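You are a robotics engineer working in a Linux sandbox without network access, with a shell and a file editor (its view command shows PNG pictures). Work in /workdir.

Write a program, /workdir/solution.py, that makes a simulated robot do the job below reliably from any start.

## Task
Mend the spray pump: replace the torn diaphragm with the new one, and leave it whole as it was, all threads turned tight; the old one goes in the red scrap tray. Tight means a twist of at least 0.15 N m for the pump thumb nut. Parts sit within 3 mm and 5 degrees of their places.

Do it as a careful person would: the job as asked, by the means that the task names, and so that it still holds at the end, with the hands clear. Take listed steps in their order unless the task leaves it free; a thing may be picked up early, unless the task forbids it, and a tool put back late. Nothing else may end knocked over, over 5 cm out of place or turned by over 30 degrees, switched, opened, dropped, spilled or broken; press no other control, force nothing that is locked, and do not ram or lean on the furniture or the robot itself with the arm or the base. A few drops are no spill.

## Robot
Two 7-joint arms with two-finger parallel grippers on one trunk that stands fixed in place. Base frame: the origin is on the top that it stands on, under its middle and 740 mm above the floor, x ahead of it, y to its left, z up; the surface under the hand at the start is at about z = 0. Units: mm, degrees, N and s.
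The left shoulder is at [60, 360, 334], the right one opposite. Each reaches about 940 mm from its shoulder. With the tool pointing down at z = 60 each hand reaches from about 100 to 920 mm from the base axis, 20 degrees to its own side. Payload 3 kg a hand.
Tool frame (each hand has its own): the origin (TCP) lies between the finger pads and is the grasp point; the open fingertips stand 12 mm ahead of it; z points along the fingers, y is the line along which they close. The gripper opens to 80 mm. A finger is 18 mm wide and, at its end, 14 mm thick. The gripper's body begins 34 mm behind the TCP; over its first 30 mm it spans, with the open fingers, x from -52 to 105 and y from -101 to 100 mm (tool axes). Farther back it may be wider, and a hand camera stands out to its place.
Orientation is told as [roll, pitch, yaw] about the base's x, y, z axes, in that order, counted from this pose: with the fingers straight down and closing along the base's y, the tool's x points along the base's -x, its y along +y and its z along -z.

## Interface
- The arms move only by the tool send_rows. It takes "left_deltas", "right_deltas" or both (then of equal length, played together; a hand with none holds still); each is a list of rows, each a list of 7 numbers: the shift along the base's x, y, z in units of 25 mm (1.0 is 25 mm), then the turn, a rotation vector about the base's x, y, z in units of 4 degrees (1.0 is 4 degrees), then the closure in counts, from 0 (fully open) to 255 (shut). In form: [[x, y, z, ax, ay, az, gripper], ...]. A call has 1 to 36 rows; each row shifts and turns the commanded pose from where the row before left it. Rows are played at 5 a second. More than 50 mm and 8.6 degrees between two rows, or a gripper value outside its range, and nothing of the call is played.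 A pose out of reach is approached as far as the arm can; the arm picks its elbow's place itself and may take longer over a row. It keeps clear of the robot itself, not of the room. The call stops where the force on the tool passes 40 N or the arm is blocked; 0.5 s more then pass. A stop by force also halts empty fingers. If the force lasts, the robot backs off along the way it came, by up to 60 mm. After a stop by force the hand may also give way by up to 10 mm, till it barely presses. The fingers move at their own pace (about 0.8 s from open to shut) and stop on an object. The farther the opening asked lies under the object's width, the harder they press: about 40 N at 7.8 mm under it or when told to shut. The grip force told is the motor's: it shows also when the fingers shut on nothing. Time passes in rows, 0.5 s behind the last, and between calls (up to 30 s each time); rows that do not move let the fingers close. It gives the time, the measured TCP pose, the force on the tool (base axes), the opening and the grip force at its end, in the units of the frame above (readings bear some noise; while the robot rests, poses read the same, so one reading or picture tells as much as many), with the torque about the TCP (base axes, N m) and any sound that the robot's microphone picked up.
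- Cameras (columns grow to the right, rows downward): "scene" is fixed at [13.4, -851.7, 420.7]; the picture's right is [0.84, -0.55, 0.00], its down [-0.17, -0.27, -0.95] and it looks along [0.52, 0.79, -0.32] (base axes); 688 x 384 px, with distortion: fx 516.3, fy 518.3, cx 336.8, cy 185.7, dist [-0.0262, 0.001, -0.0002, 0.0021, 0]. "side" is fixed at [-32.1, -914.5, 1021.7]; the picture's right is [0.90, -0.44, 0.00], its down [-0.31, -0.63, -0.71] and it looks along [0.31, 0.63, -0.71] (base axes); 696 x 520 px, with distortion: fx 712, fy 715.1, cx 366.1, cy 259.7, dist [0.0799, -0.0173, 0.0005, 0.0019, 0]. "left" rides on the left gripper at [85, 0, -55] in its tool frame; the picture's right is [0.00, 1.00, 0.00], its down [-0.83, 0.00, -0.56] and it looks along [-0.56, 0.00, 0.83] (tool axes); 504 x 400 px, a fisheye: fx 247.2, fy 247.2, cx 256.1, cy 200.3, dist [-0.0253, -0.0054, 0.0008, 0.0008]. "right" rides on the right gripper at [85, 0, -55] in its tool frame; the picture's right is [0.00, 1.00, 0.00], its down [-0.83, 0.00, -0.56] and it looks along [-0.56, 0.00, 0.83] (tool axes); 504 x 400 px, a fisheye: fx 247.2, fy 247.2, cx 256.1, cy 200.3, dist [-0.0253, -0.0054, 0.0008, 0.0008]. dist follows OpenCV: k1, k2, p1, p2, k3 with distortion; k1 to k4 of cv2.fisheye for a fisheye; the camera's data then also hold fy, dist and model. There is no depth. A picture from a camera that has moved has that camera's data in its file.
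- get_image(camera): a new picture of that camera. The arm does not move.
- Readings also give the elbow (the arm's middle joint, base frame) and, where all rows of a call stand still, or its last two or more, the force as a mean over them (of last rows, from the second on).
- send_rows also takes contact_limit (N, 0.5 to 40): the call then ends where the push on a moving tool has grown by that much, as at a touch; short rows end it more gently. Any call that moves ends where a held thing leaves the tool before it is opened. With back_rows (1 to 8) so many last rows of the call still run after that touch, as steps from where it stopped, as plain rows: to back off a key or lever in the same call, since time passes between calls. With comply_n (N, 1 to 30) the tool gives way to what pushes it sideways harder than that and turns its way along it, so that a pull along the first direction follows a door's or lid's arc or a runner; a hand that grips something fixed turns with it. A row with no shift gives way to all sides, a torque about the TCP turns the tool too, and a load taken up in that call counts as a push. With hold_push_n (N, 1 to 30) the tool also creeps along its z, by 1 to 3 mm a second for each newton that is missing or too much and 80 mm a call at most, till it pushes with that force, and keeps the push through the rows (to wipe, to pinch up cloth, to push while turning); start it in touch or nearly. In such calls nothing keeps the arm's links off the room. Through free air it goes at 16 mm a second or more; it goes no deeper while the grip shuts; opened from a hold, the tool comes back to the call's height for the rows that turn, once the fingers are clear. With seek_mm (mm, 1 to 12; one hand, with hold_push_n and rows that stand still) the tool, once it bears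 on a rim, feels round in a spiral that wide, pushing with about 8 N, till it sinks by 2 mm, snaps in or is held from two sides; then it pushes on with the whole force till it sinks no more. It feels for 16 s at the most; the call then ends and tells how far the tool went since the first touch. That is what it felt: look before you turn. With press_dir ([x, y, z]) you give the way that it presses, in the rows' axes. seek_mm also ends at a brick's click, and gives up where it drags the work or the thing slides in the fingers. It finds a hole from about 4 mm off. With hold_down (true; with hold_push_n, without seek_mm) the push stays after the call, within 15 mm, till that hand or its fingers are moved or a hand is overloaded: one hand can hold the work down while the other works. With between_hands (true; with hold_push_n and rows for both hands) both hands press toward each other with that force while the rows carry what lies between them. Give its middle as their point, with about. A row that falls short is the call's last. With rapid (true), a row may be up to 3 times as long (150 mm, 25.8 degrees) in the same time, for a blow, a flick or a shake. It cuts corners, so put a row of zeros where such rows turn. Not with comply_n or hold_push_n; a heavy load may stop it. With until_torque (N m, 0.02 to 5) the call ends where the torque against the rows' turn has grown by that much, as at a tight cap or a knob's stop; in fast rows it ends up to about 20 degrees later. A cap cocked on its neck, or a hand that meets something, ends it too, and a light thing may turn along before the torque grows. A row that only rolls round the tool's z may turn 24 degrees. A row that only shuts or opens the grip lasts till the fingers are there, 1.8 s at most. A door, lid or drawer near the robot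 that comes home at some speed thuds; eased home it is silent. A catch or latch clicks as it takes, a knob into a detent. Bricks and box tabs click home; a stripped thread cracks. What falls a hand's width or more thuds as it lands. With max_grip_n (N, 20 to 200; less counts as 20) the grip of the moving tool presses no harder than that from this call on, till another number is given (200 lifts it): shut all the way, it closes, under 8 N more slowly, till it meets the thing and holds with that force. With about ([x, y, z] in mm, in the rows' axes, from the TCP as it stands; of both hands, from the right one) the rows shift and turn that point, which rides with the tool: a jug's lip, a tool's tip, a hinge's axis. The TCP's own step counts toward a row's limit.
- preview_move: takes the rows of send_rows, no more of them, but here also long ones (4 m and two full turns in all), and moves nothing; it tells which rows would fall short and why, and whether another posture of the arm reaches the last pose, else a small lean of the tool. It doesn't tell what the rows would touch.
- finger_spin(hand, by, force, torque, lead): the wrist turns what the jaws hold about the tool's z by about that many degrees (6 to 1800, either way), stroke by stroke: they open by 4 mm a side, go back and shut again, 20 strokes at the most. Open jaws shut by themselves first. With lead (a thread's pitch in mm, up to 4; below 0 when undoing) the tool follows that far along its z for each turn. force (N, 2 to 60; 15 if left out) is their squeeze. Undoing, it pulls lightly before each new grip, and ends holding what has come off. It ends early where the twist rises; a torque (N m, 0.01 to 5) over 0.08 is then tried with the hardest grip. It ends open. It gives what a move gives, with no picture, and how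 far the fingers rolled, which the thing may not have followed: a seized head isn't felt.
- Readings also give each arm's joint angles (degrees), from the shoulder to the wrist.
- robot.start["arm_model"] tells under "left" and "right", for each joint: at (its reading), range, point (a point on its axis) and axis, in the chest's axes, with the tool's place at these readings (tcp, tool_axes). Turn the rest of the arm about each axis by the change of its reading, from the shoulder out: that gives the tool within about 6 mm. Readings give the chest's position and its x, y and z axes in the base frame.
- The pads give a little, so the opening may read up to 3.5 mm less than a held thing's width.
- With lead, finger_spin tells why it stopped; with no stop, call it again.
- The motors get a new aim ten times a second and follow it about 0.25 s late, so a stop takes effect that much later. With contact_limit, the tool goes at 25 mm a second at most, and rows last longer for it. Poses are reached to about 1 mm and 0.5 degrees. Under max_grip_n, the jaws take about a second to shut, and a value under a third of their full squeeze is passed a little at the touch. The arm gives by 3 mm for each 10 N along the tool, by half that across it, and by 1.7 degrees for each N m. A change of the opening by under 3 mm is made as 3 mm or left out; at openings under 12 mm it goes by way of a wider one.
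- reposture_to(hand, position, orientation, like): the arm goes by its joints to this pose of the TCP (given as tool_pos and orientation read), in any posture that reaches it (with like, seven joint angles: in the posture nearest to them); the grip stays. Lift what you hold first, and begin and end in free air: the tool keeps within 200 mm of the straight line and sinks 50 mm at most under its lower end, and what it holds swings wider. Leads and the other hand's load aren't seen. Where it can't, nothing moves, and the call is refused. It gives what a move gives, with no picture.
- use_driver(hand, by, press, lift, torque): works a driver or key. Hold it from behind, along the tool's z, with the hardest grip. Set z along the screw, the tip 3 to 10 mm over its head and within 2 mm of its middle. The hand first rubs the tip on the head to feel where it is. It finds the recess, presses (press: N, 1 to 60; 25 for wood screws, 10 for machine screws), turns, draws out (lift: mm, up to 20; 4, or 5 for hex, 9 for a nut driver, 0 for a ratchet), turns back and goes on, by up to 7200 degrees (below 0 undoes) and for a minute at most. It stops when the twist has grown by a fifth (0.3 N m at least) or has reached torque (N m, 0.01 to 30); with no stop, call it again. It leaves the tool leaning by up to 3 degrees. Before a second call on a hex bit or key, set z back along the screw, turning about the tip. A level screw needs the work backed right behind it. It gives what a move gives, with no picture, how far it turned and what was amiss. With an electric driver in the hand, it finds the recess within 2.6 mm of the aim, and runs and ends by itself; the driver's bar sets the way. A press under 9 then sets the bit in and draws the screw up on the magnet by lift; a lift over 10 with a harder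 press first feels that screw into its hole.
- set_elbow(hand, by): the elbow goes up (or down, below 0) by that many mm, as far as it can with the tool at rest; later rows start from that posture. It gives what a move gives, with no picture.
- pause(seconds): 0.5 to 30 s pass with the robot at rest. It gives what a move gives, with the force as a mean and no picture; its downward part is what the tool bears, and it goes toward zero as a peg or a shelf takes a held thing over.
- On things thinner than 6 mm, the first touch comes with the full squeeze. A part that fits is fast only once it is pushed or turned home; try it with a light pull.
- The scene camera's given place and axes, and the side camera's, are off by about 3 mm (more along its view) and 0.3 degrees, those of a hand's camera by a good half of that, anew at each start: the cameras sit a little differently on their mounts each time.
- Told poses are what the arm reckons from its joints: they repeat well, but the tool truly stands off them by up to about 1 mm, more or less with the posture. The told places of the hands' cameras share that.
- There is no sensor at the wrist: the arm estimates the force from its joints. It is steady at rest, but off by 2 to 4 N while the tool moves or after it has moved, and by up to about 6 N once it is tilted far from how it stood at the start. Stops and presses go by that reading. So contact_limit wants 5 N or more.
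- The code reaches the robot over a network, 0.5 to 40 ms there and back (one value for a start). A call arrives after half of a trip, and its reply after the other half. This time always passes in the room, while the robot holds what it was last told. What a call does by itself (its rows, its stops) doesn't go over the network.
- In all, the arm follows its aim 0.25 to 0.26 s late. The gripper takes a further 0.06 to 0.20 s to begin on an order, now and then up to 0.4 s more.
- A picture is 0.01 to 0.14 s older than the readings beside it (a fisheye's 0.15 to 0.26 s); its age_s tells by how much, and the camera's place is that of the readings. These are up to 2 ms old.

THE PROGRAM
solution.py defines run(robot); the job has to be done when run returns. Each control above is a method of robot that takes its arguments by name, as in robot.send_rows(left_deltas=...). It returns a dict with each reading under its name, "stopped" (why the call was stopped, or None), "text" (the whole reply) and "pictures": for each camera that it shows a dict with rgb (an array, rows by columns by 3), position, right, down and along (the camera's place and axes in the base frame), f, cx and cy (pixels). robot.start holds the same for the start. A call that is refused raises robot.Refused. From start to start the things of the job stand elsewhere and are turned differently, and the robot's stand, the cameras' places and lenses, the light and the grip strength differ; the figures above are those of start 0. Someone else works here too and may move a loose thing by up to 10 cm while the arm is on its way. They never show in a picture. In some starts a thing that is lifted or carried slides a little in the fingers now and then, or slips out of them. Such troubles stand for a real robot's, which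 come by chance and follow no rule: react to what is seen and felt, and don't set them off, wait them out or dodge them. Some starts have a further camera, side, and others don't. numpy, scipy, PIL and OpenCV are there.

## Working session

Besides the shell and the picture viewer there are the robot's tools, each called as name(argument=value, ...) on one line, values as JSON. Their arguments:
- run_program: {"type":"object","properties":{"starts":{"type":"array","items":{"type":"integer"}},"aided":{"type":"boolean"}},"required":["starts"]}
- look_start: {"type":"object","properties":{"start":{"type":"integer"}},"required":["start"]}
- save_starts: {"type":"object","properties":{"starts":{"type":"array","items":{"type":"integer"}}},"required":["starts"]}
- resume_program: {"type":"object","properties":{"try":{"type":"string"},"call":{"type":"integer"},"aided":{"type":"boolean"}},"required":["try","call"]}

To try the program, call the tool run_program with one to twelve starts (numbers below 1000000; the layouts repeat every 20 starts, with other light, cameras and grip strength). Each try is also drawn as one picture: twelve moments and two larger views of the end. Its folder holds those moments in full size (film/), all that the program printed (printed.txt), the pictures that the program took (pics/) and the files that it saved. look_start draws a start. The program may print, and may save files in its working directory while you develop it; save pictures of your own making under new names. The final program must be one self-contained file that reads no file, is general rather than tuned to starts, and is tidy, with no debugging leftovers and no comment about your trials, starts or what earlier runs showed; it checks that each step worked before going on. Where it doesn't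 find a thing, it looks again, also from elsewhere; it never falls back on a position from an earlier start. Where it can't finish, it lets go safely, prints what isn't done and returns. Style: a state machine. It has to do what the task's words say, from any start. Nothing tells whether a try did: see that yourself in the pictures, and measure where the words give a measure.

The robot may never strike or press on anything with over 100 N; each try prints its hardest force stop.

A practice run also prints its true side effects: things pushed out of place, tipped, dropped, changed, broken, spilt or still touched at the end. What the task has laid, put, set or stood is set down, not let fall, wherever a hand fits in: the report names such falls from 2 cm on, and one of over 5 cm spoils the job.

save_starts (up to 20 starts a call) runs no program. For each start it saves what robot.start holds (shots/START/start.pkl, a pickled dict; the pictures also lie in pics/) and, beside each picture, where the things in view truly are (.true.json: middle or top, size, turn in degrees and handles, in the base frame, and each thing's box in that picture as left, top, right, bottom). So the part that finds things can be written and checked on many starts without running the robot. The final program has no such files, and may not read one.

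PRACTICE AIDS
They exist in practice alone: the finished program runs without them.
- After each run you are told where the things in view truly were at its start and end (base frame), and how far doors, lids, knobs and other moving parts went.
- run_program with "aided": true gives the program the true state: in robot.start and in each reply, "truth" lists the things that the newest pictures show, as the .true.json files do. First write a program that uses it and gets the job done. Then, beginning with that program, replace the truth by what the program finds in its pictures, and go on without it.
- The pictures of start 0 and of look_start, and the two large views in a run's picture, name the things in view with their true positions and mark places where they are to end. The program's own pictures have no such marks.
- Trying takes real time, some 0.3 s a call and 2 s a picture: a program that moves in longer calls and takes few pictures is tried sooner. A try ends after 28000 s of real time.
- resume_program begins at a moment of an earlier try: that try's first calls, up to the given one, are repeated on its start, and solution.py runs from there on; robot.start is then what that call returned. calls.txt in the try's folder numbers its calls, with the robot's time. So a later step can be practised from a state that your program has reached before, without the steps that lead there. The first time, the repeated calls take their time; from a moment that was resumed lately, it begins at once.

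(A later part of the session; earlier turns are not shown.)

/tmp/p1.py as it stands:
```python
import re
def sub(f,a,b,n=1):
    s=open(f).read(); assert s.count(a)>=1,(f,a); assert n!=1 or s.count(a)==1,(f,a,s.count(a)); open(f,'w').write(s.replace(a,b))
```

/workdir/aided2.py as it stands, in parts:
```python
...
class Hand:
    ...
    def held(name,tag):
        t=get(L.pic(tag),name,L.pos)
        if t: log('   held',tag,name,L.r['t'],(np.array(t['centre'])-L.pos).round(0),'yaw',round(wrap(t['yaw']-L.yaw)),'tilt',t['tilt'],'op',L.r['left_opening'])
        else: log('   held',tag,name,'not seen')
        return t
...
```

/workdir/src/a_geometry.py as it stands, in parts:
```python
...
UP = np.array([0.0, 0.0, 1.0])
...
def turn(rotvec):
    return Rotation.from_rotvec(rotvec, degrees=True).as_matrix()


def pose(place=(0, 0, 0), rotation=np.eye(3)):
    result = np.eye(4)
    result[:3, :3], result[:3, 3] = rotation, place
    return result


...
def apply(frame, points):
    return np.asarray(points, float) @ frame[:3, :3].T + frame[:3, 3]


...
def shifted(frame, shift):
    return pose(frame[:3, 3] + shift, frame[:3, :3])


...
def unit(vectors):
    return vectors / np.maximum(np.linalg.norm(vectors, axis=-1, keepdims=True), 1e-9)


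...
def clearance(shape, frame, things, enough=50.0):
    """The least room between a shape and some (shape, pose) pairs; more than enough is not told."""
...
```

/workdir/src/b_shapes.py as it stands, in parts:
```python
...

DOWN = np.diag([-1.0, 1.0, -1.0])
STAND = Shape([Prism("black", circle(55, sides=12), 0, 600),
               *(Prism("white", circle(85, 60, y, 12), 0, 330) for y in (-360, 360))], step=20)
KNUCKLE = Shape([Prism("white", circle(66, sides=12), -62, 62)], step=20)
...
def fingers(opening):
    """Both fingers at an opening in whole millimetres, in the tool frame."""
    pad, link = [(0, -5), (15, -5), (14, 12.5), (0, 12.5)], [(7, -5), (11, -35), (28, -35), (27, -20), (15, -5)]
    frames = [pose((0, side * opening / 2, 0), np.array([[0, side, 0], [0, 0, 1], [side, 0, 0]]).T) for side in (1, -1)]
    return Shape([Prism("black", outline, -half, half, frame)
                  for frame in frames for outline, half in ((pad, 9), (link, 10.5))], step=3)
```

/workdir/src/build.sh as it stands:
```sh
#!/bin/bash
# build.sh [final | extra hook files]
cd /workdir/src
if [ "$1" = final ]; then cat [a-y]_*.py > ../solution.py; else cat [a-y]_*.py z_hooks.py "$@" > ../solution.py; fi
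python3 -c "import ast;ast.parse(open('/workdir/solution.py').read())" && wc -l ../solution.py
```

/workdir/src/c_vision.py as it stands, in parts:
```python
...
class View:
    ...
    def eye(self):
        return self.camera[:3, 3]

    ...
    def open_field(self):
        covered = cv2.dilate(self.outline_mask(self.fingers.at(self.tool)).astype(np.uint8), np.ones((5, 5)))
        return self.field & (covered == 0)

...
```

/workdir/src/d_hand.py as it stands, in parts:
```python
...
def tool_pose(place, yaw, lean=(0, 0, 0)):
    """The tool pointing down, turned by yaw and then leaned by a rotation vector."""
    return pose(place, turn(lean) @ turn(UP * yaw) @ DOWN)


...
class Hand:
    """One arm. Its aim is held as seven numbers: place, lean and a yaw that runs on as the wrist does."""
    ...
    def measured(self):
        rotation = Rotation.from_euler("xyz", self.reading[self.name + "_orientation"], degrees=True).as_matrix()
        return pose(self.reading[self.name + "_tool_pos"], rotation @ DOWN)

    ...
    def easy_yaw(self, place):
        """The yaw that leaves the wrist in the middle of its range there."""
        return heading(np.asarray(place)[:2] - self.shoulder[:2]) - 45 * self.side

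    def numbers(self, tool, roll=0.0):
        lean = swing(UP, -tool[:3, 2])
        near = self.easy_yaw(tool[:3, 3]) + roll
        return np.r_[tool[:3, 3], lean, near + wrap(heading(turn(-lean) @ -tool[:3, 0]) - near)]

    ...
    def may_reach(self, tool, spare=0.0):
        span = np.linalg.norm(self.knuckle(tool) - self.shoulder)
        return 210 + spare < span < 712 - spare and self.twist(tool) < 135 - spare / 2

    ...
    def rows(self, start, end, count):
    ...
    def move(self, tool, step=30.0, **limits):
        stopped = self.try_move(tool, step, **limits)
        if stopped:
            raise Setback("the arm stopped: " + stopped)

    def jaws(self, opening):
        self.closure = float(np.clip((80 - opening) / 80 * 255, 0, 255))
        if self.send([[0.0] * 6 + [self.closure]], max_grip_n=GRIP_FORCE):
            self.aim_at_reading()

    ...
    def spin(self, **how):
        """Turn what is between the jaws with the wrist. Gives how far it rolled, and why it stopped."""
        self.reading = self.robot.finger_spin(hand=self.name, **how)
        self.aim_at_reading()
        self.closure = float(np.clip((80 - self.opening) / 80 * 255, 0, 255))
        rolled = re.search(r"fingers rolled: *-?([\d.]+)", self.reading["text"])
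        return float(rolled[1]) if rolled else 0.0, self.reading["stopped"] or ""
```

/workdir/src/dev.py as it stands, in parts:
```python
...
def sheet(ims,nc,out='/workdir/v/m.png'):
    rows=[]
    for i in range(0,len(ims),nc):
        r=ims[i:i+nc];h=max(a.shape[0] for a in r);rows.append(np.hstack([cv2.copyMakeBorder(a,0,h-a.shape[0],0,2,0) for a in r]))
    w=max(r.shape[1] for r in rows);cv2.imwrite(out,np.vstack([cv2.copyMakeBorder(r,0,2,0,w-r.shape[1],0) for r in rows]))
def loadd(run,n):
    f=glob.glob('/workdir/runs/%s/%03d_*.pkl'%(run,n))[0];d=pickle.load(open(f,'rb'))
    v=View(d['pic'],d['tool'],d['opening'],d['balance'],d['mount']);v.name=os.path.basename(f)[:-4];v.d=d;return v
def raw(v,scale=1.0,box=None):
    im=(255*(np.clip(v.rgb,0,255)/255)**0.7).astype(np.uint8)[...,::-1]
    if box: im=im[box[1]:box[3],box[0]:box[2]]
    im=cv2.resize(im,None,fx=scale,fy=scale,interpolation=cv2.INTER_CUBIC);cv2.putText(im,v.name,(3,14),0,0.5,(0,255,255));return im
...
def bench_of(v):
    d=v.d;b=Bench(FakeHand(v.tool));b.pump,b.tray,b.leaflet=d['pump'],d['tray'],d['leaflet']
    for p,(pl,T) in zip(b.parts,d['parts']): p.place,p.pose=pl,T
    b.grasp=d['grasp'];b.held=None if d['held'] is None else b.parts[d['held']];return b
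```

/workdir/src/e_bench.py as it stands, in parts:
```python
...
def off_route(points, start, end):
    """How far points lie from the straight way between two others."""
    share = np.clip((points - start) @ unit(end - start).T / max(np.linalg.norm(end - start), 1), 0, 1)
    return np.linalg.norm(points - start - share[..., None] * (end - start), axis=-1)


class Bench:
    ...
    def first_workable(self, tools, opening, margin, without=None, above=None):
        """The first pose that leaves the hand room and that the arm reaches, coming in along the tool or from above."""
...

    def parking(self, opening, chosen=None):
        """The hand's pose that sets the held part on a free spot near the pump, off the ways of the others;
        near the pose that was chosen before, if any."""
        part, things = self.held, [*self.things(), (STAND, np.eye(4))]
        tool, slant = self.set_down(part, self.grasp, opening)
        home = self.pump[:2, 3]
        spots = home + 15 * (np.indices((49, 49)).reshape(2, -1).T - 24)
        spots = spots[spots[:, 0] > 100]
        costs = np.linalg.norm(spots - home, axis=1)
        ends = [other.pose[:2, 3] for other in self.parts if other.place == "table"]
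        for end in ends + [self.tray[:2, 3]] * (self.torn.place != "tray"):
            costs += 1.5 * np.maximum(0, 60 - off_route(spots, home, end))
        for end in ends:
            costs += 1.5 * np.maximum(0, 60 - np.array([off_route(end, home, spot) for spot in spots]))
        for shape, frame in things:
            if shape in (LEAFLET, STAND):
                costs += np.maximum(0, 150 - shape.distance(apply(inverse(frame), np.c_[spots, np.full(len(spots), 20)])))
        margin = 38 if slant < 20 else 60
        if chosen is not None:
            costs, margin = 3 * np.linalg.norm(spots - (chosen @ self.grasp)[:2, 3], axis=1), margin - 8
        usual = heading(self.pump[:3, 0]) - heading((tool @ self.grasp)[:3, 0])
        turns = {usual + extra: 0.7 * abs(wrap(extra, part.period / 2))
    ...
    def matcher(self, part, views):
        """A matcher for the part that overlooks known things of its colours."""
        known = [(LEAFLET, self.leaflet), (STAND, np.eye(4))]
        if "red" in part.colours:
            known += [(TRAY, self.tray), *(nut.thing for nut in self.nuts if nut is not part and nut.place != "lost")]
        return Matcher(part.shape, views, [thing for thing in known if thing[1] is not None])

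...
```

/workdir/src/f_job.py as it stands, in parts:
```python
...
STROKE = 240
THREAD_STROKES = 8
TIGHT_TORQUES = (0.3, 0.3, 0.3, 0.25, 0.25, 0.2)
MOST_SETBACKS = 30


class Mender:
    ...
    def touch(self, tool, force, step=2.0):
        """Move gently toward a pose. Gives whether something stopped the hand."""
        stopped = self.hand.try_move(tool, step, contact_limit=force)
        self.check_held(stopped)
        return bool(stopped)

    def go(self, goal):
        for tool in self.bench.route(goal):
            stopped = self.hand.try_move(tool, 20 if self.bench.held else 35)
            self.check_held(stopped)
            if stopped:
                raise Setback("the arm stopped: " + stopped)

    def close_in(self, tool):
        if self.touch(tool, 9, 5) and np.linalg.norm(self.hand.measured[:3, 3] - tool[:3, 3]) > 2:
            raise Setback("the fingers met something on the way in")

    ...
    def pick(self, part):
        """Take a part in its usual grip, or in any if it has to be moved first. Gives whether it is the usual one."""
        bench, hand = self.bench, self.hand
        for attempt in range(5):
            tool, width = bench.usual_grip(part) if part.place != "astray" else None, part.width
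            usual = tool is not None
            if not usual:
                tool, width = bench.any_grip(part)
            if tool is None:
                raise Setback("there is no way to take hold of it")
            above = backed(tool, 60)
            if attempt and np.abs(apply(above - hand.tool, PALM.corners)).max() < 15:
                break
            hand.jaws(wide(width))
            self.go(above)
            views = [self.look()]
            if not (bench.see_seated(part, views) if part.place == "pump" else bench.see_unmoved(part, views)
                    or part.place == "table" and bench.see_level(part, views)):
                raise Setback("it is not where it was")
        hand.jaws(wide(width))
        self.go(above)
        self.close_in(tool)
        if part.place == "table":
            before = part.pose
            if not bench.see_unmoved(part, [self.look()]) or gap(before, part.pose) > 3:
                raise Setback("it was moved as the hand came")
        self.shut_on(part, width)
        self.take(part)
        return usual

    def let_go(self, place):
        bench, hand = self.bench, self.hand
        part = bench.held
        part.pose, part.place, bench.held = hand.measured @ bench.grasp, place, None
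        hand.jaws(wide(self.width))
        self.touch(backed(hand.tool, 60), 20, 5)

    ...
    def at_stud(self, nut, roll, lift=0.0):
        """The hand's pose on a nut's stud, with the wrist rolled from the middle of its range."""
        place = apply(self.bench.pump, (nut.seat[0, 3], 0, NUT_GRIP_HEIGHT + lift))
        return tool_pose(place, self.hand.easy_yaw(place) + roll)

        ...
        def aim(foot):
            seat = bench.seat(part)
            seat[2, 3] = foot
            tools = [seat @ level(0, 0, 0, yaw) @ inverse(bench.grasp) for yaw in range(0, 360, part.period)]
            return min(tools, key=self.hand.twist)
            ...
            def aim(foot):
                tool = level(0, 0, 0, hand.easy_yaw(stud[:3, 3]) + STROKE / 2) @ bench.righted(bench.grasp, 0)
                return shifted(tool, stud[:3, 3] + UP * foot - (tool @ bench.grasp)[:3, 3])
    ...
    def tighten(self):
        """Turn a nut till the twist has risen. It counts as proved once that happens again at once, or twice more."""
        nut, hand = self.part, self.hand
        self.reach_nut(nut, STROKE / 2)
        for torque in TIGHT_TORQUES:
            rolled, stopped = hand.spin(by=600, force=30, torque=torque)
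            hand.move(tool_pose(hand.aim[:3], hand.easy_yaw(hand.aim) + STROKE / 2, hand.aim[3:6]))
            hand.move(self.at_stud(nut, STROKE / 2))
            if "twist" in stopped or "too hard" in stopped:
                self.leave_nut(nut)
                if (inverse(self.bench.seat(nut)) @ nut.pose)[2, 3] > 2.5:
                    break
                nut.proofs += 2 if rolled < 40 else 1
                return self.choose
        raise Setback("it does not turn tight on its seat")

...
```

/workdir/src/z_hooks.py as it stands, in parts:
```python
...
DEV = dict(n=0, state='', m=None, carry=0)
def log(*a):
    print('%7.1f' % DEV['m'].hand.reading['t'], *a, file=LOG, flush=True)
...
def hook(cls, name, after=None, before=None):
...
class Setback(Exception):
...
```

```bash
cd /workdir/src; cat > /tmp/e5.py <<'EOF'
exec(open('/tmp/p1.py').read())
sub('e_bench.py','''    def parking(self, opening, chosen=None):
''','''    def shove(self, part):
        """A straight push with shut fingers that takes a part to a roomier place: its first and last pose."""
        shape, things = part.shape, [*self.things(part), (STAND, np.eye(4))]
        middle, tight = apply(part.pose, shape.middle), min(clearance(shape, part.pose, things), 0) - 1
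        middle[2] = max(6.5, middle[2] - 4) + FINGERTIP
        choices = []
        for angle in range(0, 360, 15):
            way = turn(UP * angle)[:, 0]
            for length in range(10, 121, 10):
                room = clearance(shape, shifted(part.pose, way * length), things, 35)
                if room < tight:
                    break
                if length >= 30:
                    awkward = not self.hand.may_reach(tool_pose(middle + way * length, self.hand.easy_yaw(middle)), 30)
                    choices.append((length - 5 * room + 100 * awkward, angle, length))
        tried = set()
        for _, angle, length in sorted(choices):
            way = turn(UP * angle)[:, 0]
            for yaw in () if angle in tried else range(angle, angle + 360, 90):
                behind = (tool_pose(middle - way * back, yaw) for back in range(10, 120, 3))
                start = next((tool for tool in behind if self.room(tool, 0, [part.thing]) >= 4
                              and self.room(shifted(tool, UP * 20), 0, [part.thing]) >= 4), None)
                if (start is not None
                        and all(self.room(shifted(start, way * far), 0, things) >= 1 for far in range(0, length + 5, 10))
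                        and self.first_workable([start], 0, 1, above=40) is not None):
                    return start, shifted(start, way * (length + 4))
            tried.add(angle)
        return None, None

    def parking(self, opening, chosen=None):
''')
sub('e_bench.py','1.5 * np.maximum(0, 60 - off_route(spots, home, end))','1.5 * np.maximum(0, 90 - off_route(spots, home, end))')
sub('e_bench.py','1.5 * np.maximum(0, 60 - np.array(','1.5 * np.maximum(0, 90 - np.array(')
sub('b_shapes.py','''DOWN = np.diag([-1.0, 1.0, -1.0])
''','''DOWN = np.diag([-1.0, 1.0, -1.0])
FINGERTIP = 12.5
''')
sub('b_shapes.py','''    pad, link = [(0, -5), (15, -5), (14, 12.5), (0, 12.5)], [(7, -5), (11, -35), (28, -35), (27, -20), (15, -5)]
''','''    pad = [(0, -5), (15, -5), (14, FINGERTIP), (0, FINGERTIP)]
    link = [(7, -5), (11, -35), (28, -35), (27, -20), (15, -5)]
''')
sub('f_job.py','''            if tool is None:
                raise Setback("there is no way to take hold of it")
''','''            if tool is None:
                self.push_clear(part)
                raise Setback("there was no way to take hold of it")
''')
sub('f_job.py','''    def let_go(self, place):
''','''    def push_clear(self, part):
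        start, end = self.bench.shove(part)
        if start is not None:
            self.hand.jaws(0)
            self.go(shifted(start, UP * 40))
            self.close_in(start)
            self.touch(end, 10, 4)
            pushed = self.hand.measured[:3, 3] - start[:3, 3]
            part.pose = shifted(part.pose, pushed)
            self.touch(shifted(self.hand.tool, UP * 40 - 8 * unit(pushed)), 20, 5)

    def let_go(self, place):
''')
sub('f_job.py','''        for torque in TIGHT_TORQUES:
            rolled, stopped = hand.spin(by=600, force=30, torque=torque)
            hand.move(tool_pose(hand.aim[:3], hand.easy_yaw(hand.aim) + STROKE / 2, hand.aim[3:6]))
            hand.move(self.at_stud(nut, STROKE / 2))
''','''        for attempt, torque in enumerate(TIGHT_TORQUES):
            rolled, stopped = hand.spin(by=90 if nut.proofs else 420, force=30, torque=torque)
            roll = STROKE / 2 - FACET_STEP * (attempt + 1)
            hand.move(tool_pose(hand.aim[:3], hand.easy_yaw(hand.aim) + roll, hand.aim[3:6]))
            hand.move(self.at_stud(nut, roll))
''')
sub('f_job.py','TIGHT_TORQUES = (0.3, 0.3, 0.3, 0.25, 0.25, 0.2)\n','TIGHT_TORQUES = (0.3, 0.3, 0.3, 0.25, 0.25, 0.2)\nFACET_STEP = 17  # the nut has facets, and the pads slip on its corners: each new try grips elsewhere\n')
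sub('f_job.py','MOST_SETBACKS = 30','MOST_SETBACKS = 40')
EOF
python3 /tmp/e5.py; cat > x_drop.txt <<'EOF'
# injected drops (testing only)
import random as _r
_send = Hand.send
DROP = dict(n=0, rng=None)
def _dsend(self, rows, **limits):
    m = DEV['m']
    if DROP['rng'] is None: DROP['rng'] = _r.Random(str(self.robot.start['left_tool_pos']) + 'SALT')
    rng = DROP['rng']
    moving = len(rows) >= 2 and sum(np.linalg.norm(r[:3]) for r in rows) > 0.6
    down = sum(r[2] for r in rows) < -0.1
    if m and m.bench.held and moving and not down and DROP['n'] < 6 and rng.random() < (0.1 if limits else 0.22 if abs(sum(r[2] for r in rows)) < 0.3 else 0.08):
        DROP['n'] += 1
        k = rng.randrange(len(rows))
        loose = float(np.clip((80 - m.width - 14) / 80 * 255, 0, 255))
        rest = [r[:6] + [loose] for r in rows[k:k + 3]]
        _send(self, rows[:k] + rest + [[0.0] * 6 + [loose]] * 3)
        _send(self, [[0.0] * 6 + [loose]] * 2)
        log('!! INJECT drop of', m.bench.held.name, self.measured[:3, 3])
        return 'the held thing left the tool'
    return _send(self, rows, **limits)
Hand.send = _dsend
def _truth(r, m):
    tr = m.robot.get_image(camera='scene').get('truth') or []
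    key = m.part.name.split()[0] if 'nut' not in m.part.name else 'nut'
    key = 'head' if 'head' in m.part.name else key
    log('  !! truth', [(t.get('centre'), t.get('yaw'), t.get('tilt')) for t in tr if key in t['name']], '| seen', apply(m.part.pose, m.part.shape.middle), m.part.place)
hook(Mender, 'search_round', lambda r, m, *a: _truth(r, m))
hook(Bench, 'shove', lambda r, b, p: log('  !! shove', None if r[0] is None else (b.hand.numbers(r[0]), r[1][:3, 3])))
EOF
./build.sh x_drop.txt; cat > t8.py <<'EOF'
import sys,time
from dev import *
v=loadd('022_start18',43);b=bench_of(v);p=b.valve;p.place='table'
t=time.time();r=b.shove(p);print(time.time()-t,p.pose[:3,3],b.hand.numbers(r[0]),r[1][:3,3])
EOF
python3 t8.py; python3 t5.py
```

```text
1739 ../solution.py
0.12449097633361816 [358.06  62.84   0.47] [ 312.81   17.59   19.      0.     -0.      0.   -225.  ] [343.92  48.7   19.  ]
0 [5, array([ 0., -0.,  0.]), 'yyyyy'] 1.3s
1 [5, array([ 0., -0.,  0.]), 'yyyyy'] 1.1s
2 [5, array([ 0., -0.,  0.]), 'yyyyy'] 1.1s
3 [5, array([10., 15., -0.]), 'yyyyy'] 2.0s
4 [5, array([ 0., -0.,  0.]), 'yyyyy'] 1.9s
5 [5, array([ 0., -0.,  0.]), 'yyyyy'] 1.1s
6 [5, array([ 0., -0.,  0.]), 'yyyyy'] 1.1s
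7 [5, array([ 7., 17., -0.]), 'yyyyy'] 2.0s
8 [5, array([ 0., -0.,  0.]), 'Nyyyy', array([ 247., -438.,   19.,  -13.,    7.,    0., -120.])] 1.7s
9 [5, array([ 7., 17., -0.]), 'yyyyy'] 1.5s
10 [5, array([ 0., -0.,  0.]), 'yyyyy'] 1.0s
11 [5, array([10., 15., -0.]), 'yyyyy'] 1.2s
12 [5, array([ 7., 17., -0.]), 'Nyyyy', array([ 206., -278.,   19.,   -4.,    4.,    0., -135.])] 1.9s
13 [5, array([ 0., -0.,  0.]), 'Nyyyy', array([ 166., -234.,   19.,   -9.,    5.,    0., -120.])] 1.2s
14 [5, array([ 7., 17., -0.]), 'yyyyy'] 2.4s
15 [5, array([ 7., 17., -0.]), 'yyyyy'] 1.8s
16 [5, array([ 0., -0.,  0.]), 'yyyyy'] 0.9s
17 [5, array([ 0., -0.,  0.]), 'yyyyy'] 1.0s
18 [5, array([ 7., 17., -0.]), 'yyyyy'] 2.8s
19 [5, array([ 1., 12., -0.]), 'yyyyy'] 1.0s
```

run_program(starts=[18,5,7,9,10,11], aided=true)

```text
start 18: the program ran to its end; ended at 2218 s after 1860 calls; force stops 0; side effects: none; picture: runs/023_start18/film.png
truly, at the start (base frame, mm): new diaphragm middle [294.0, -244.0, 7.0], turned -70.0 degrees; valve plate middle [230.0, -100.0, 51.0], turned -90.0 degrees; pump head middle [237.0, -100.0, 67.0], turned -90.0 degrees; pump thumb nut middle [230.0, -62.0, 76.0], turned -90.0 degrees; pump thumb nut middle [230.0, -138.0, 76.0], turned -90.0 degrees; torn diaphragm middle [230.0, -100.0, 48.0], turned -90.0 degrees; red scrap tray top [250.0, 280.0, 4.0], turned -90.0 degrees; pump leaflet middle [560.0, -155.0, 133.0], turned -75.0 degrees
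truly, at the end (base frame, mm): new diaphragm middle [230.0, -100.0, 49.0], turned -90.0 degrees; valve plate middle [230.0, -101.0, 51.0], turned -90.0 degrees; pump head middle [103.0, -82.0, 10.0], turned -120.0 degrees; pump thumb nut middle [125.0, -160.0, 14.0], turned -46.0 degrees; pump thumb nut middle [321.0, -10.0, 14.0], turned -36.0 degrees; torn diaphragm middle [263.0, 279.0, 11.0], turned -87.0 degrees; red scrap tray top [251.0, 280.0, 4.0], turned -90.0 degrees; scrap tray middle [251.0, 280.0, 11.0], turned -90.0 degrees; pump leaflet middle [560.0, -155.0, 133.0], turned -75.0 degrees
fit, valve plate: it slipped out of the fingers
fit, pump head: it slipped out of the fingers
find, pump head: it is not to be seen
find, pump head: it is not to be seen
find, pump head: it is not to be seen
find, pump head: it is not to be seen
find, pump head: it is not to be seen
find, pump head: it is not to be seen
find, pump head: it is not to be seen
find, pump head: it is not to be seen
find, pump head: it is not to be seen
find, pump head: it is not to be seen
find, pump head: it is not to be seen
find, pump head: it is not to be seen
find, pump head: it is not to be seen
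find, pump head: it is not to be seen
find, pump head: it is not to be seen
find, pump head: it is not to be seen
find, pump head: it is not to be seen
find, pump head: it is not to be seen
find, pump head: it is not to be seen
find, pump head: it is not to be seen
find, pump head: it is not to be seen
find, pump head: it is not to be seen
find, pump head: it is not to be seen
find, pump head: it is not to be seen
find, pump head: it is not to be seen
find, pump head: it is not to be seen
find, pump head: it is not to be seen
find, pump head: it is not to be seen
find, pump head: it is not to be seen
find, pump head: it is not to be seen
find, pump head: it is not to be seen
find, pump head: it is not to be seen
find, pump head: it is not to be seen
find, pump head: it is not to be seen
find, pump head: it is not to be seen
find, pump head: it is not to be seen
find, pump head: it is not to be seen
find, pump head: it is not to be seen
Not done: the thumb nut is not on the pump; the thumb nut is not on the pump; the pump head is not on the pump; a thumb nut has not been turned tight; a thumb nut has not been turned tight.

start 5: the program ran to its end; ended at 1086 s after 783 calls; force stops 0; side effects: none; picture: runs/023_start5/film.png
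truly, at the start (base frame, mm): new diaphragm middle [264.0, -322.0, 7.0], turned -71.0 degrees; valve plate middle [330.0, -100.0, 51.0], turned -90.0 degrees; pump head middle [337.0, -100.0, 67.0], turned -90.0 degrees; pump thumb nut middle [330.0, -62.0, 76.0], turned -90.0 degrees; pump thumb nut middle [330.0, -138.0, 76.0], turned -90.0 degrees; torn diaphragm middle [330.0, -100.0, 48.0], turned -90.0 degrees; red scrap tray top [350.0, 280.0, 4.0], turned -90.0 degrees; pump leaflet middle [609.0, -45.0, 133.0], turned -92.0 degrees
truly, at the end (base frame, mm): new diaphragm middle [330.0, -101.0, 48.0], turned -90.0 degrees; valve plate middle [330.0, -101.0, 51.0], turned -90.0 degrees; pump head middle [337.0, -101.0, 67.0], turned -90.0 degrees; pump thumb nut middle [330.0, -138.0, 76.0], turned 95.0 degrees; pump thumb nut middle [330.0, -62.0, 76.0], turned -40.0 degrees; torn diaphragm middle [351.0, 280.0, 11.0], turned -90.0 degrees; red scrap tray top [350.0, 280.0, 4.0], turned -90.0 degrees; pump leaflet middle [609.0, -45.0, 133.0], turned -92.0 degrees
unscrew, thumb nut: it slipped out of the fingers
set_aside, valve plate: it slipped out of the fingers
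The pump is mended and the torn diaphragm lies in the tray.

start 7: the program ran to its end; ended at 2799 s after 2126 calls; force stops 0; side effects: none; picture: runs/023_start7/film.png
truly, at the start (base frame, mm): new diaphragm middle [295.0, -321.0, 7.0], turned 141.0 degrees; valve plate middle [230.0, -100.0, 51.0], turned -90.0 degrees; pump head middle [237.0, -100.0, 67.0], turned -90.0 degrees; pump thumb nut middle [230.0, -62.0, 76.0], turned -90.0 degrees; pump thumb nut middle [230.0, -138.0, 76.0], turned -90.0 degrees; torn diaphragm middle [230.0, -100.0, 48.0], turned -90.0 degrees; red scrap tray top [250.0, 280.0, 4.0], turned -90.0 degrees; pump leaflet middle [543.0, 3.0, 133.0], turned -92.0 degrees
truly, at the end (base frame, mm): new diaphragm middle [230.0, -100.0, 48.0], turned 90.0 degrees; valve plate middle [230.0, -101.0, 51.0], turned -90.0 degrees; pump head middle [236.0, -101.0, 67.0], turned -90.0 degrees; pump thumb nut middle [230.0, -62.0, 76.0], turned -179.0 degrees; pump thumb nut middle [230.0, -138.0, 76.0], turned 83.0 degrees; torn diaphragm middle [263.0, 279.0, 11.0], turned -93.0 degrees; red scrap tray top [251.0, 279.0, 4.0], turned -90.0 degrees; pump leaflet middle [554.0, 1.0, 133.0], turned -93.0 degrees
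set_aside, pump head: it slipped out of the fingers
find, pump head: it is not to be seen
find, pump head: it is not to be seen
find, pump head: it is not to be seen
find, pump head: it is not to be seen
find, pump head: it is not to be seen
find, pump head: it is not to be seen
find, pump head: it is not to be seen
find, pump head: it is not to be seen
find, pump head: it is not to be seen
find, pump head: it is not to be seen
find, pump head: it is not to be seen
find, pump head: it is not to be seen
find, pump head: it is not to be seen
find, pump head: it is not to be seen
find, pump head: it is not to be seen
find, pump head: it is not to be seen
find, pump head: it is not to be seen
find, pump head: it is not to be seen
find, pump head: it is not to be seen
find, pump head: it is not to be seen
find, pump head: it is not to be seen
find, pump head: it is not to be seen
find, pump head: it is not to be seen
find, pump head: it is not to be seen
find, pump head: it is not to be seen
find, pump head: it is not to be seen
find, pump head: it is not to be seen
find, pump head: it is not to be seen
find, pump head: it is not to be seen
find, pump head: it is not to be seen
find, pump head: it is not to be seen
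find, pump head: it is not to be seen
find, pump head: it is not to be seen
find, pump head: it is not to be seen
find, pump head: it is not to be seen
fit, new diaphragm: it does not go onto the studs
fit, new diaphragm: it does not go onto the studs
fit, new diaphragm: it slipped out of the fingers
The pump is mended and the torn diaphragm lies in the tray.

start 9: the program ran to its end; ended at 1168 s after 891 calls; force stops 0; side effects: none; picture: runs/023_start9/film.png
truly, at the start (base frame, mm): new diaphragm middle [253.0, -253.0, 7.0], turned 64.0 degrees; valve plate middle [230.0, -100.0, 51.0], turned -90.0 degrees; pump head middle [236.0, -100.0, 67.0], turned -90.0 degrees; pump thumb nut middle [230.0, -62.0, 76.0], turned -90.0 degrees; pump thumb nut middle [230.0, -138.0, 76.0], turned -90.0 degrees; torn diaphragm middle [230.0, -100.0, 48.0], turned -90.0 degrees; red scrap tray top [250.0, 280.0, 4.0], turned -90.0 degrees; pump leaflet middle [559.0, 17.0, 133.0], turned -88.0 degrees
truly, at the end (base frame, mm): new diaphragm middle [230.0, -100.0, 48.0], turned 90.0 degrees; valve plate middle [230.0, -100.0, 51.0], turned -91.0 degrees; pump head middle [236.0, -101.0, 67.0], turned -90.0 degrees; pump thumb nut middle [230.0, -62.0, 76.0], turned 178.0 degrees; pump thumb nut middle [230.0, -138.0, 76.0], turned 81.0 degrees; torn diaphragm middle [263.0, 260.0, 11.0], turned -90.0 degrees; red scrap tray top [251.0, 278.0, 4.0], turned -90.0 degrees; pump leaflet middle [559.0, 17.0, 133.0], turned -88.0 degrees
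discard, torn diaphragm: it slipped out of the fingers
fit, pump head: it slipped out of the fingers
find, pump head: it is not to be seen
find, pump head: it is not to be seen
find, pump head: it is not to be seen
find, pump head: it is not to be seen
find, pump head: it is not to be seen
screw_on, thumb nut: it slipped out of the fingers
screw_on, thumb nut: it slipped out of the fingers
The pump is mended and the torn diaphragm lies in the tray.

start 10: the program ran to its end; ended at 1066 s after 819 calls; force stops 0; side effects: none; picture: runs/023_start10/film.png
truly, at the start (base frame, mm): new diaphragm middle [261.0, -253.0, 7.0], turned 69.0 degrees; valve plate middle [330.0, -100.0, 51.0], turned -90.0 degrees; pump head middle [337.0, -100.0, 67.0], turned -90.0 degrees; pump thumb nut middle [330.0, -62.0, 76.0], turned -90.0 degrees; pump thumb nut middle [330.0, -138.0, 76.0], turned -90.0 degrees; torn diaphragm middle [330.0, -100.0, 48.0], turned -90.0 degrees; red scrap tray top [350.0, 280.0, 4.0], turned -90.0 degrees; pump leaflet middle [646.0, -200.0, 133.0], turned -97.0 degrees; scrap tray middle [350.0, 280.0, 11.0], turned -90.0 degrees
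truly, at the end (base frame, mm): new diaphragm middle [330.0, -100.0, 48.0], turned 90.0 degrees; valve plate middle [330.0, -100.0, 51.0], turned -89.0 degrees; pump head middle [337.0, -101.0, 67.0], turned -90.0 degrees; pump thumb nut middle [330.0, -62.0, 76.0], turned -101.0 degrees; pump thumb nut middle [330.0, -138.0, 76.0], turned 108.0 degrees; torn diaphragm middle [350.0, 280.0, 11.0], turned -90.0 degrees; red scrap tray top [350.0, 280.0, 4.0], turned -90.0 degrees; pump leaflet middle [646.0, -200.0, 133.0], turned -97.0 degrees
unscrew, thumb nut: it slipped out of the fingers
set_aside, valve plate: it slipped out of the fingers
set_aside, valve plate: it slipped out of the fingers
screw_on, thumb nut: it slipped out of the fingers
screw_on, thumb nut: it slipped out of the fingers
set_aside, thumb nut: it slipped out of the fingers
The pump is mended and the torn diaphragm lies in the tray.

start 11: the program ran to its end; ended at 993 s after 685 calls; force stops 0; side effects: none; picture: runs/023_start11/film.png
truly, at the start (base frame, mm): new diaphragm middle [314.0, -284.0, 7.0], turned 157.0 degrees; valve plate middle [230.0, -150.0, 51.0], turned -90.0 degrees; pump head middle [237.0, -150.0, 67.0], turned -90.0 degrees; pump thumb nut middle [230.0, -112.0, 76.0], turned -90.0 degrees; pump thumb nut middle [230.0, -188.0, 76.0], turned -90.0 degrees; torn diaphragm middle [230.0, -150.0, 48.0], turned -90.0 degrees; red scrap tray top [250.0, 230.0, 4.0], turned -90.0 degrees; pump leaflet middle [572.0, -144.0, 133.0], turned -91.0 degrees
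truly, at the end (base frame, mm): new diaphragm middle [230.0, -150.0, 48.0], turned 90.0 degrees; valve plate middle [230.0, -150.0, 51.0], turned -90.0 degrees; pump head middle [237.0, -151.0, 67.0], turned -90.0 degrees; pump thumb nut middle [230.0, -112.0, 76.0], turned -33.0 degrees; pump thumb nut middle [230.0, -188.0, 76.0], turned 68.0 degrees; torn diaphragm middle [265.0, 211.0, 11.0], turned -89.0 degrees; red scrap tray top [251.0, 229.0, 4.0], turned -90.0 degrees; pump leaflet middle [572.0, -144.0, 133.0], turned -91.0 degrees
fit, valve plate: it slipped out of the fingers
screw_on, thumb nut: it slipped out of the fingers
screw_on, thumb nut: it slipped out of the fingers
The pump is mended and the torn diaphragm lies in the tray.
```

```bash
cd /workdir; for s in 18 7 9; do echo "-- $s"; grep -A14 "INJECT drop of pump head" runs/023_start$s/log.txt | cut -c1-190 | grep -v "touch\|regroup\|slipped\|see_seated"| head -10; done; for s in 5 10 11 9; do echo "-- $s"; grep "INJECT\|truth\|any_grip\|shove\|!! stop" runs/023_start$s/log.txt | cut -c1-200 | head -24; done
```

```text
-- 18
  442.7 !! INJECT drop of pump head [ 230.3 -127.    96.8]
  445.5 == find pump head lost
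  457.3   #50 see_unmoved thumb nut True ag 0.91 table [ 125.3 -159.1    0.5] yaw 146.1 tilt 0.1
  457.3   #50 see_unmoved thumb nut True ag 0.93 table [320.9 -10.3   0.6] yaw 145.4 tilt 0.0
  457.3   #50 see_level pump head False ag 0.33 lost [230.6 -99.6  83.2] yaw -90.2 tilt 0.3
  457.3   #50 see_anyhow pump head False ag 0.33 lost [230.6 -99.6  83.2] yaw -90.2 tilt 0.3
  457.3   !! truth [([103.0, -82.0, 10.0], -120.0, 180)] | seen [237.  -99.6  93.3] lost
  490.1   #56 see_level pump head False ag 0.47 lost [230.6 -99.6  83.2] yaw -90.2 tilt 0.3
  490.1   #56 see_anyhow pump head False ag 0.47 lost [230.6 -99.6  83.2] yaw -90.2 tilt 0.3
  490.1 !! SETBACK it is not to be seen
-- 7
  250.9 !! INJECT drop of pump head [190.    1.2  96.4]
  253.9 == find pump head lost
  264.7   #20 see_level pump head False ag 0.21 lost [190.1  28.4  82.5] yaw -90.1 tilt 0.1
  264.7   #20 see_anyhow pump head False ag 0.21 lost [190.1  28.4  82.5] yaw -90.1 tilt 0.1
  264.7   !! truth [([147.0, -1.0, 10.0], -113.0, 180)] | seen [196.5  28.4  92.5] lost
  297.9   #26 see_level pump head False ag 0.43 lost [190.1  28.4  82.5] yaw -90.1 tilt 0.1
  297.9   #26 see_anyhow pump head False ag 0.43 lost [190.1  28.4  82.5] yaw -90.1 tilt 0.1
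  297.9 !! SETBACK it is not to be seen
  303.4 == find pump head lost
-- 9
  430.1 !! INJECT drop of pump head [196.2 -16.5  96.4]
  432.9 == find pump head lost
  444.6   #49 see_unmoved thumb nut True ag 0.93 table [319.3 -10.5   0.5] yaw 147.0 tilt 0.1
  444.6   #49 see_level pump head False ag 0.14 lost [195.9  10.8  82. ] yaw -89.5 tilt 0.3
  444.6   #49 see_anyhow pump head False ag 0.14 lost [195.9  10.8  82. ] yaw -89.5 tilt 0.3
  444.6   !! truth [([183.0, 57.0, 10.0], -90.0, 0)] | seen [202.4  10.8  92. ] lost
  478.0   #55 see_level pump head False ag 0.41 lost [195.9  10.8  82. ] yaw -89.5 tilt 0.3
  478.0   #55 see_anyhow pump head False ag 0.41 lost [195.9  10.8  82. ] yaw -89.5 tilt 0.3
  478.0 !! SETBACK it is not to be seen
  483.9 == find pump head lost
-- 5
  223.2 !! INJECT drop of thumb nut [280.8 -42.9 107. ]
  235.1   !! truth [([215.0, -106.0, 9.0], -32.0, 76), ([236.0, -61.0, 14.0], 111.0, 180)] | seen [ 215.  -105.7    9.8] astray
  256.5   !! truth [([215.0, -106.0, 9.0], -32.0, 76), ([236.0, -61.0, 14.0], 111.0, 180)] | seen [ 215.1 -105.9    9.7] astray
  274.7   !! truth [([215.0, -106.0, 9.0], -32.0, 76), ([236.0, -61.0, 14.0], 111.0, 180)] | seen [236.5 -61.5  13.9] astray
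  274.7   any_grip (array([235.6, -58.8,  15.9, -14.2,  -4.8,   0. , -72.4]), 21, 'slant', 115)
  284.6   any_grip (array([236.1, -61.1,  15.1,  -9. ,  -4.4,   0. , -60.8]), 21, 'slant', 125)
  288.6   any_grip (array([236.6, -62.3,  14.7,  -4.2,  -2.7,   0. , -51.8]), 21, 'slant', 130)
  292.3   any_grip (array([237. , -62.2,  14.4,  -4. ,  -2.9,   0. , -53.8]), 21, 'slant', 130)
  352.1   !! truth [([215.0, -106.0, 9.0], -32.0, 76), ([217.0, 33.0, 14.0], 36.0, 180)] | seen [217.3  33.3  13.9] astray
  352.1   any_grip (array([215.7,  35.6,  15.9, -12.4,  -8.4,   0. , -54.7]), 21, 'slant', 115)
  362.4   any_grip (array([ 219.3,   30.5,   15. ,    8.2,    5.7,   -0. , -235.3]), 21, 'slant', 120)
  370.9   any_grip (array([ 217.8,   36. ,   15.1,   -9.2,    4. ,    0. , -109.9]), 21, 'slant', 120)
  377.2   any_grip (array([ 217.5,   34.5,   15.2,   -9.7,    2.4,    0. , -102. ]), 21, 'slant', 125)
  381.0   any_grip (array([217.5,  33.9,  14.7,  -9.9,   1.7,   0. , -99.8]), 21, 'slant', 125)
  427.8   !! truth [([215.0, -106.0, 9.0], -32.0, 76), ([206.0, 35.0, 9.0], -28.0, 76)] | seen [206.2  34.7   9.6] astray
  427.8   any_grip (array([ 202.9, -112.6,   21.4,   14.5,  -26.3,    0. , -151.2]), 21, 'slant', 10)
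  436.3   any_grip (array([ 203.6, -112.3,   17.7,   14.4,  -26.3,    0. , -151.4]), 21, 'slant', 15)
  473.6   !! truth [([223.0, -97.0, 14.0], 102.0, 0), ([206.0, 35.0, 9.0], -28.0, 76)] | seen [223.5 -96.6  13.7] table
  473.6   any_grip (array([205.8,  45.7,  17.1, -25. ,  -0.9,   0. , -88. ]), 21, 'slant', 0)
  483.4   any_grip (array([205.9,  44.7,  16. , -25. ,  -0.9,   0. , -88. ]), 21, 'slant', 0)
  559.2 !! INJECT drop of valve plate [ 210.6 -190.3   96.2]
  573.3   !! truth [([213.0, -187.0, 6.0], -61.0, 0)] | seen [ 213.8 -186.5    7.1] table
-- 10
  108.9 !! INJECT drop of thumb nut [225.  -84.2 104.1]
  120.6   !! truth [([228.0, -83.0, 14.0], -138.0, 0), ([330.0, -138.0, 76.0], -90.0, 0)] | seen [227.7 -82.7  13.5] table
  262.5 !! INJECT drop of valve plate [ 330.1 -100.    78.4]
  277.0   !! truth [([330.0, -100.0, 51.0], -90.0, 0)] | seen [330.  -99.7  51. ] pump
  293.4 !! INJECT drop of valve plate [330.2 -99.2  93.3]
  308.7   !! truth [([330.0, -101.0, 51.0], -89.0, 0)] | seen [330.  -99.7  51. ] pump
  486.6 !! INJECT drop of thumb nut [320.5 -64.  103.6]
  497.4   !! truth [([308.0, -67.0, 76.0], -12.0, 0), ([375.0, -220.0, 14.0], 34.0, 0)] | seen [307.6 -66.9  76.2] astray
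  497.4   any_grip (array([307.6, -67. ,  87.9,  -0. ,   0.1,   0. , -85.4]), 21, 'slant', 0)
  506.6   any_grip (array([308. , -66.9,  88.1,   0. ,  -0.1,   0. , -79.6]), 21, 'slant', 0)
  554.0 !! INJECT drop of thumb nut [315.2 -71.3 107.8]
  567.0   !! truth [([228.0, -100.0, 14.0], 115.0, 180), ([375.0, -220.0, 14.0], 34.0, 0)] | seen [228.4 -99.2  14.7] astray
  587.9   !! truth [([228.0, -100.0, 14.0], 115.0, 180), ([375.0, -220.0, 14.0], 34.0, 0)] | seen [227.6 -99.2  14.8] astray
  587.9   any_grip (array([225. , -95.4,  16.1, -20.8, -13.9,   0. , -55.5]), 21, 'slant', 105)
  599.9   any_grip (array([226.8, -97.4,  15.4, -11.8,  -9.2,   0. , -51.9]), 21, 'slant', 120)
  603.3   any_grip (array([226.8, -98.3,  15.4,  -7.7,  -6.4,   0. , -46.6]), 21, 'slant', 125)
  607.1   any_grip (array([226.9, -98.4,  15.4,  -7.1,  -7.1,   0. , -41. ]), 21, 'slant', 125)
  621.4 !! INJECT drop of thumb nut [294.6 -43.2  88.6]
  634.5   !! truth [([199.0, -53.0, 9.0], 43.0, 76), ([375.0, -220.0, 14.0], 34.0, 0)] | seen [199.1 -53.1  10. ] astray
  652.8   !! truth [([199.0, -53.0, 9.0], 43.0, 76), ([375.0, -220.0, 14.0], 34.0, 0)] | seen [198.6 -52.9   9.6] astray
  652.8   any_grip (array([189.5, -50.1,  17.5,  -3. ,  -9.5,   0. , -17.3]), 21, 'slant', 10)
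  664.3   any_grip (array([189.6, -49.9,  19.1,  -3. ,  -9.6,   0. , -17.2]), 21, 'slant', 10)
-- 11
  379.8 !! INJECT drop of valve plate [169.9  13.9  97.6]
  395.6   !! truth [([172.0, 13.0, 6.0], -90.0, 0)] | seen [172.9  13.2   6.1] table
  475.0 !! INJECT drop of thumb nut [320.4 -60.3  43.9]
  491.9   !! truth [([320.0, -61.0, 14.0], -81.0, 0), ([125.0, -165.0, 14.0], -7.0, 0)] | seen [320.  -60.3  13.8] table
  514.4 !! INJECT drop of thumb nut [299.9 -71.2 102. ]
  529.4   !! truth [([326.0, -63.0, 9.0], -95.0, 76), ([125.0, -165.0, 14.0], -7.0, 0)] | seen [325.6 -63.1   9.7] astray
  529.4   any_grip (array([ 336.4,  -65.1,   17.2,    4.6,   24.6,   -0. , -190.7]), 21, 'slant', 0)
  536.5   any_grip (array([ 336.2,  -65.1,   16.4,    4.5,   24.6,   -0. , -190.3]), 21, 'slant', 0)
-- 9
  301.8 !! INJECT drop of torn diaphragm [253.2  98.2  95.8]
  315.1   !! truth [([241.0, 55.0, 15.0], -93.0, 20)] | seen [241.   55.   15.8] astray
  315.1   any_grip (array([ 245.6,   54.6,   28. ,    1.6,   20.5,   -0. , -108.1]), 14.6, 'slant', 0)
  323.9   any_grip (array([ 246.2,   54.9,   28.3,    1.6,   20.1,   -0. , -108.4]), 14.6, 'slant', 0)
  430.1 !! INJECT drop of pump head [196.2 -16.5  96.4]
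  444.6   !! truth [([183.0, 57.0, 10.0], -90.0, 0)] | seen [202.4  10.8  92. ] lost
  496.4   !! truth [([183.0, 57.0, 10.0], -90.0, 0)] | seen [202.4  10.8  92. ] lost
  545.0   !! truth [([183.0, 57.0, 10.0], -90.0, 0)] | seen [202.4  10.8  92. ] lost
  595.2   !! truth [([183.0, 57.0, 10.0], -90.0, 0)] | seen [202.4  10.8  92. ] lost
  644.4   !! truth [([183.0, 57.0, 10.0], -90.0, 0)] | seen [202.4  10.8  92. ] lost
  690.8   !! truth [([183.0, 57.0, 10.0], -90.0, 0)] | seen [202.4  10.8  92. ] lost
  741.8   !! truth [([183.0, 57.0, 10.0], -90.0, 0)] | seen [182.8  56.6  10.6] table
  791.0 !! INJECT drop of thumb nut [ 124.3 -160.5   44. ]
  813.2   !! truth [([125.0, -160.0, 14.0], 31.0, 0), ([320.0, -10.0, 14.0], 26.0, 0)] | seen [ 125. -160.   14.] table
  829.0 !! INJECT drop of thumb nut [ 124.9 -159.9   44.8]
  846.9   !! truth [([125.0, -160.0, 14.0], 31.0, 0), ([320.0, -10.0, 14.0], 26.0, 0)] | seen [ 125.1 -160.    13.8] table
```

```bash
cd /workdir/src; cat > t7.py <<'EOF'
import sys,time
from dev import *
ims=[]
for run,ns,T in (('023_start18',(48,49,50),None),('023_start7',(18,19,20),None),('023_start9',(47,48,49),None)):
    vs=[loadd(run,n) for n in ns]
    b=bench_of(vs[-1]);p=b.head;p.place='lost'
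    m=b.matcher(p,vs)
    for v,i in list(zip(vs,m.ignored))[:2]:
        ims.append(raw(v,0.66))
        c=v.colours;im=np.dstack([c['black'],c['black'],np.maximum(c['red'],c['black'])])*255*v.open_field[...,None];im[i]=im[i]*0.4+(80,0,0);ims.append(cv2.resize(im.astype(np.uint8),None,fx=.66,fy=.66))
sheet(ims,4)
EOF
python3 t7.py; grep "!! stop\|any_grip\|shove\|see_anyhow pump head True\|INJ" ../runs/023_start7/log.txt | cut -c1-200
```

```text
  250.9 !! INJECT drop of pump head [190.    1.2  96.4]
 2041.4   #335 see_anyhow pump head True ag 0.21 astray [153.3  -3.9  20.4] yaw -112.8 tilt 179.4
 2041.4   any_grip (array([ 164.4,   22.4,   20.2,  -27.5,   11.9,    0. , -112.8]), 54, 'slant', 75)
 2051.0   any_grip (array([ 164.1,   21.9,   19.6,  -27.7,   11.6,    0. , -112.8]), 54, 'slant', 75)
 2094.4   #342 see_anyhow pump head True ag 0.96 table [186.8  78.2   0.7] yaw 177.7 tilt 0.1
 2310.2 !! INJECT drop of new diaphragm [ 245.6 -265.4   96. ]
```

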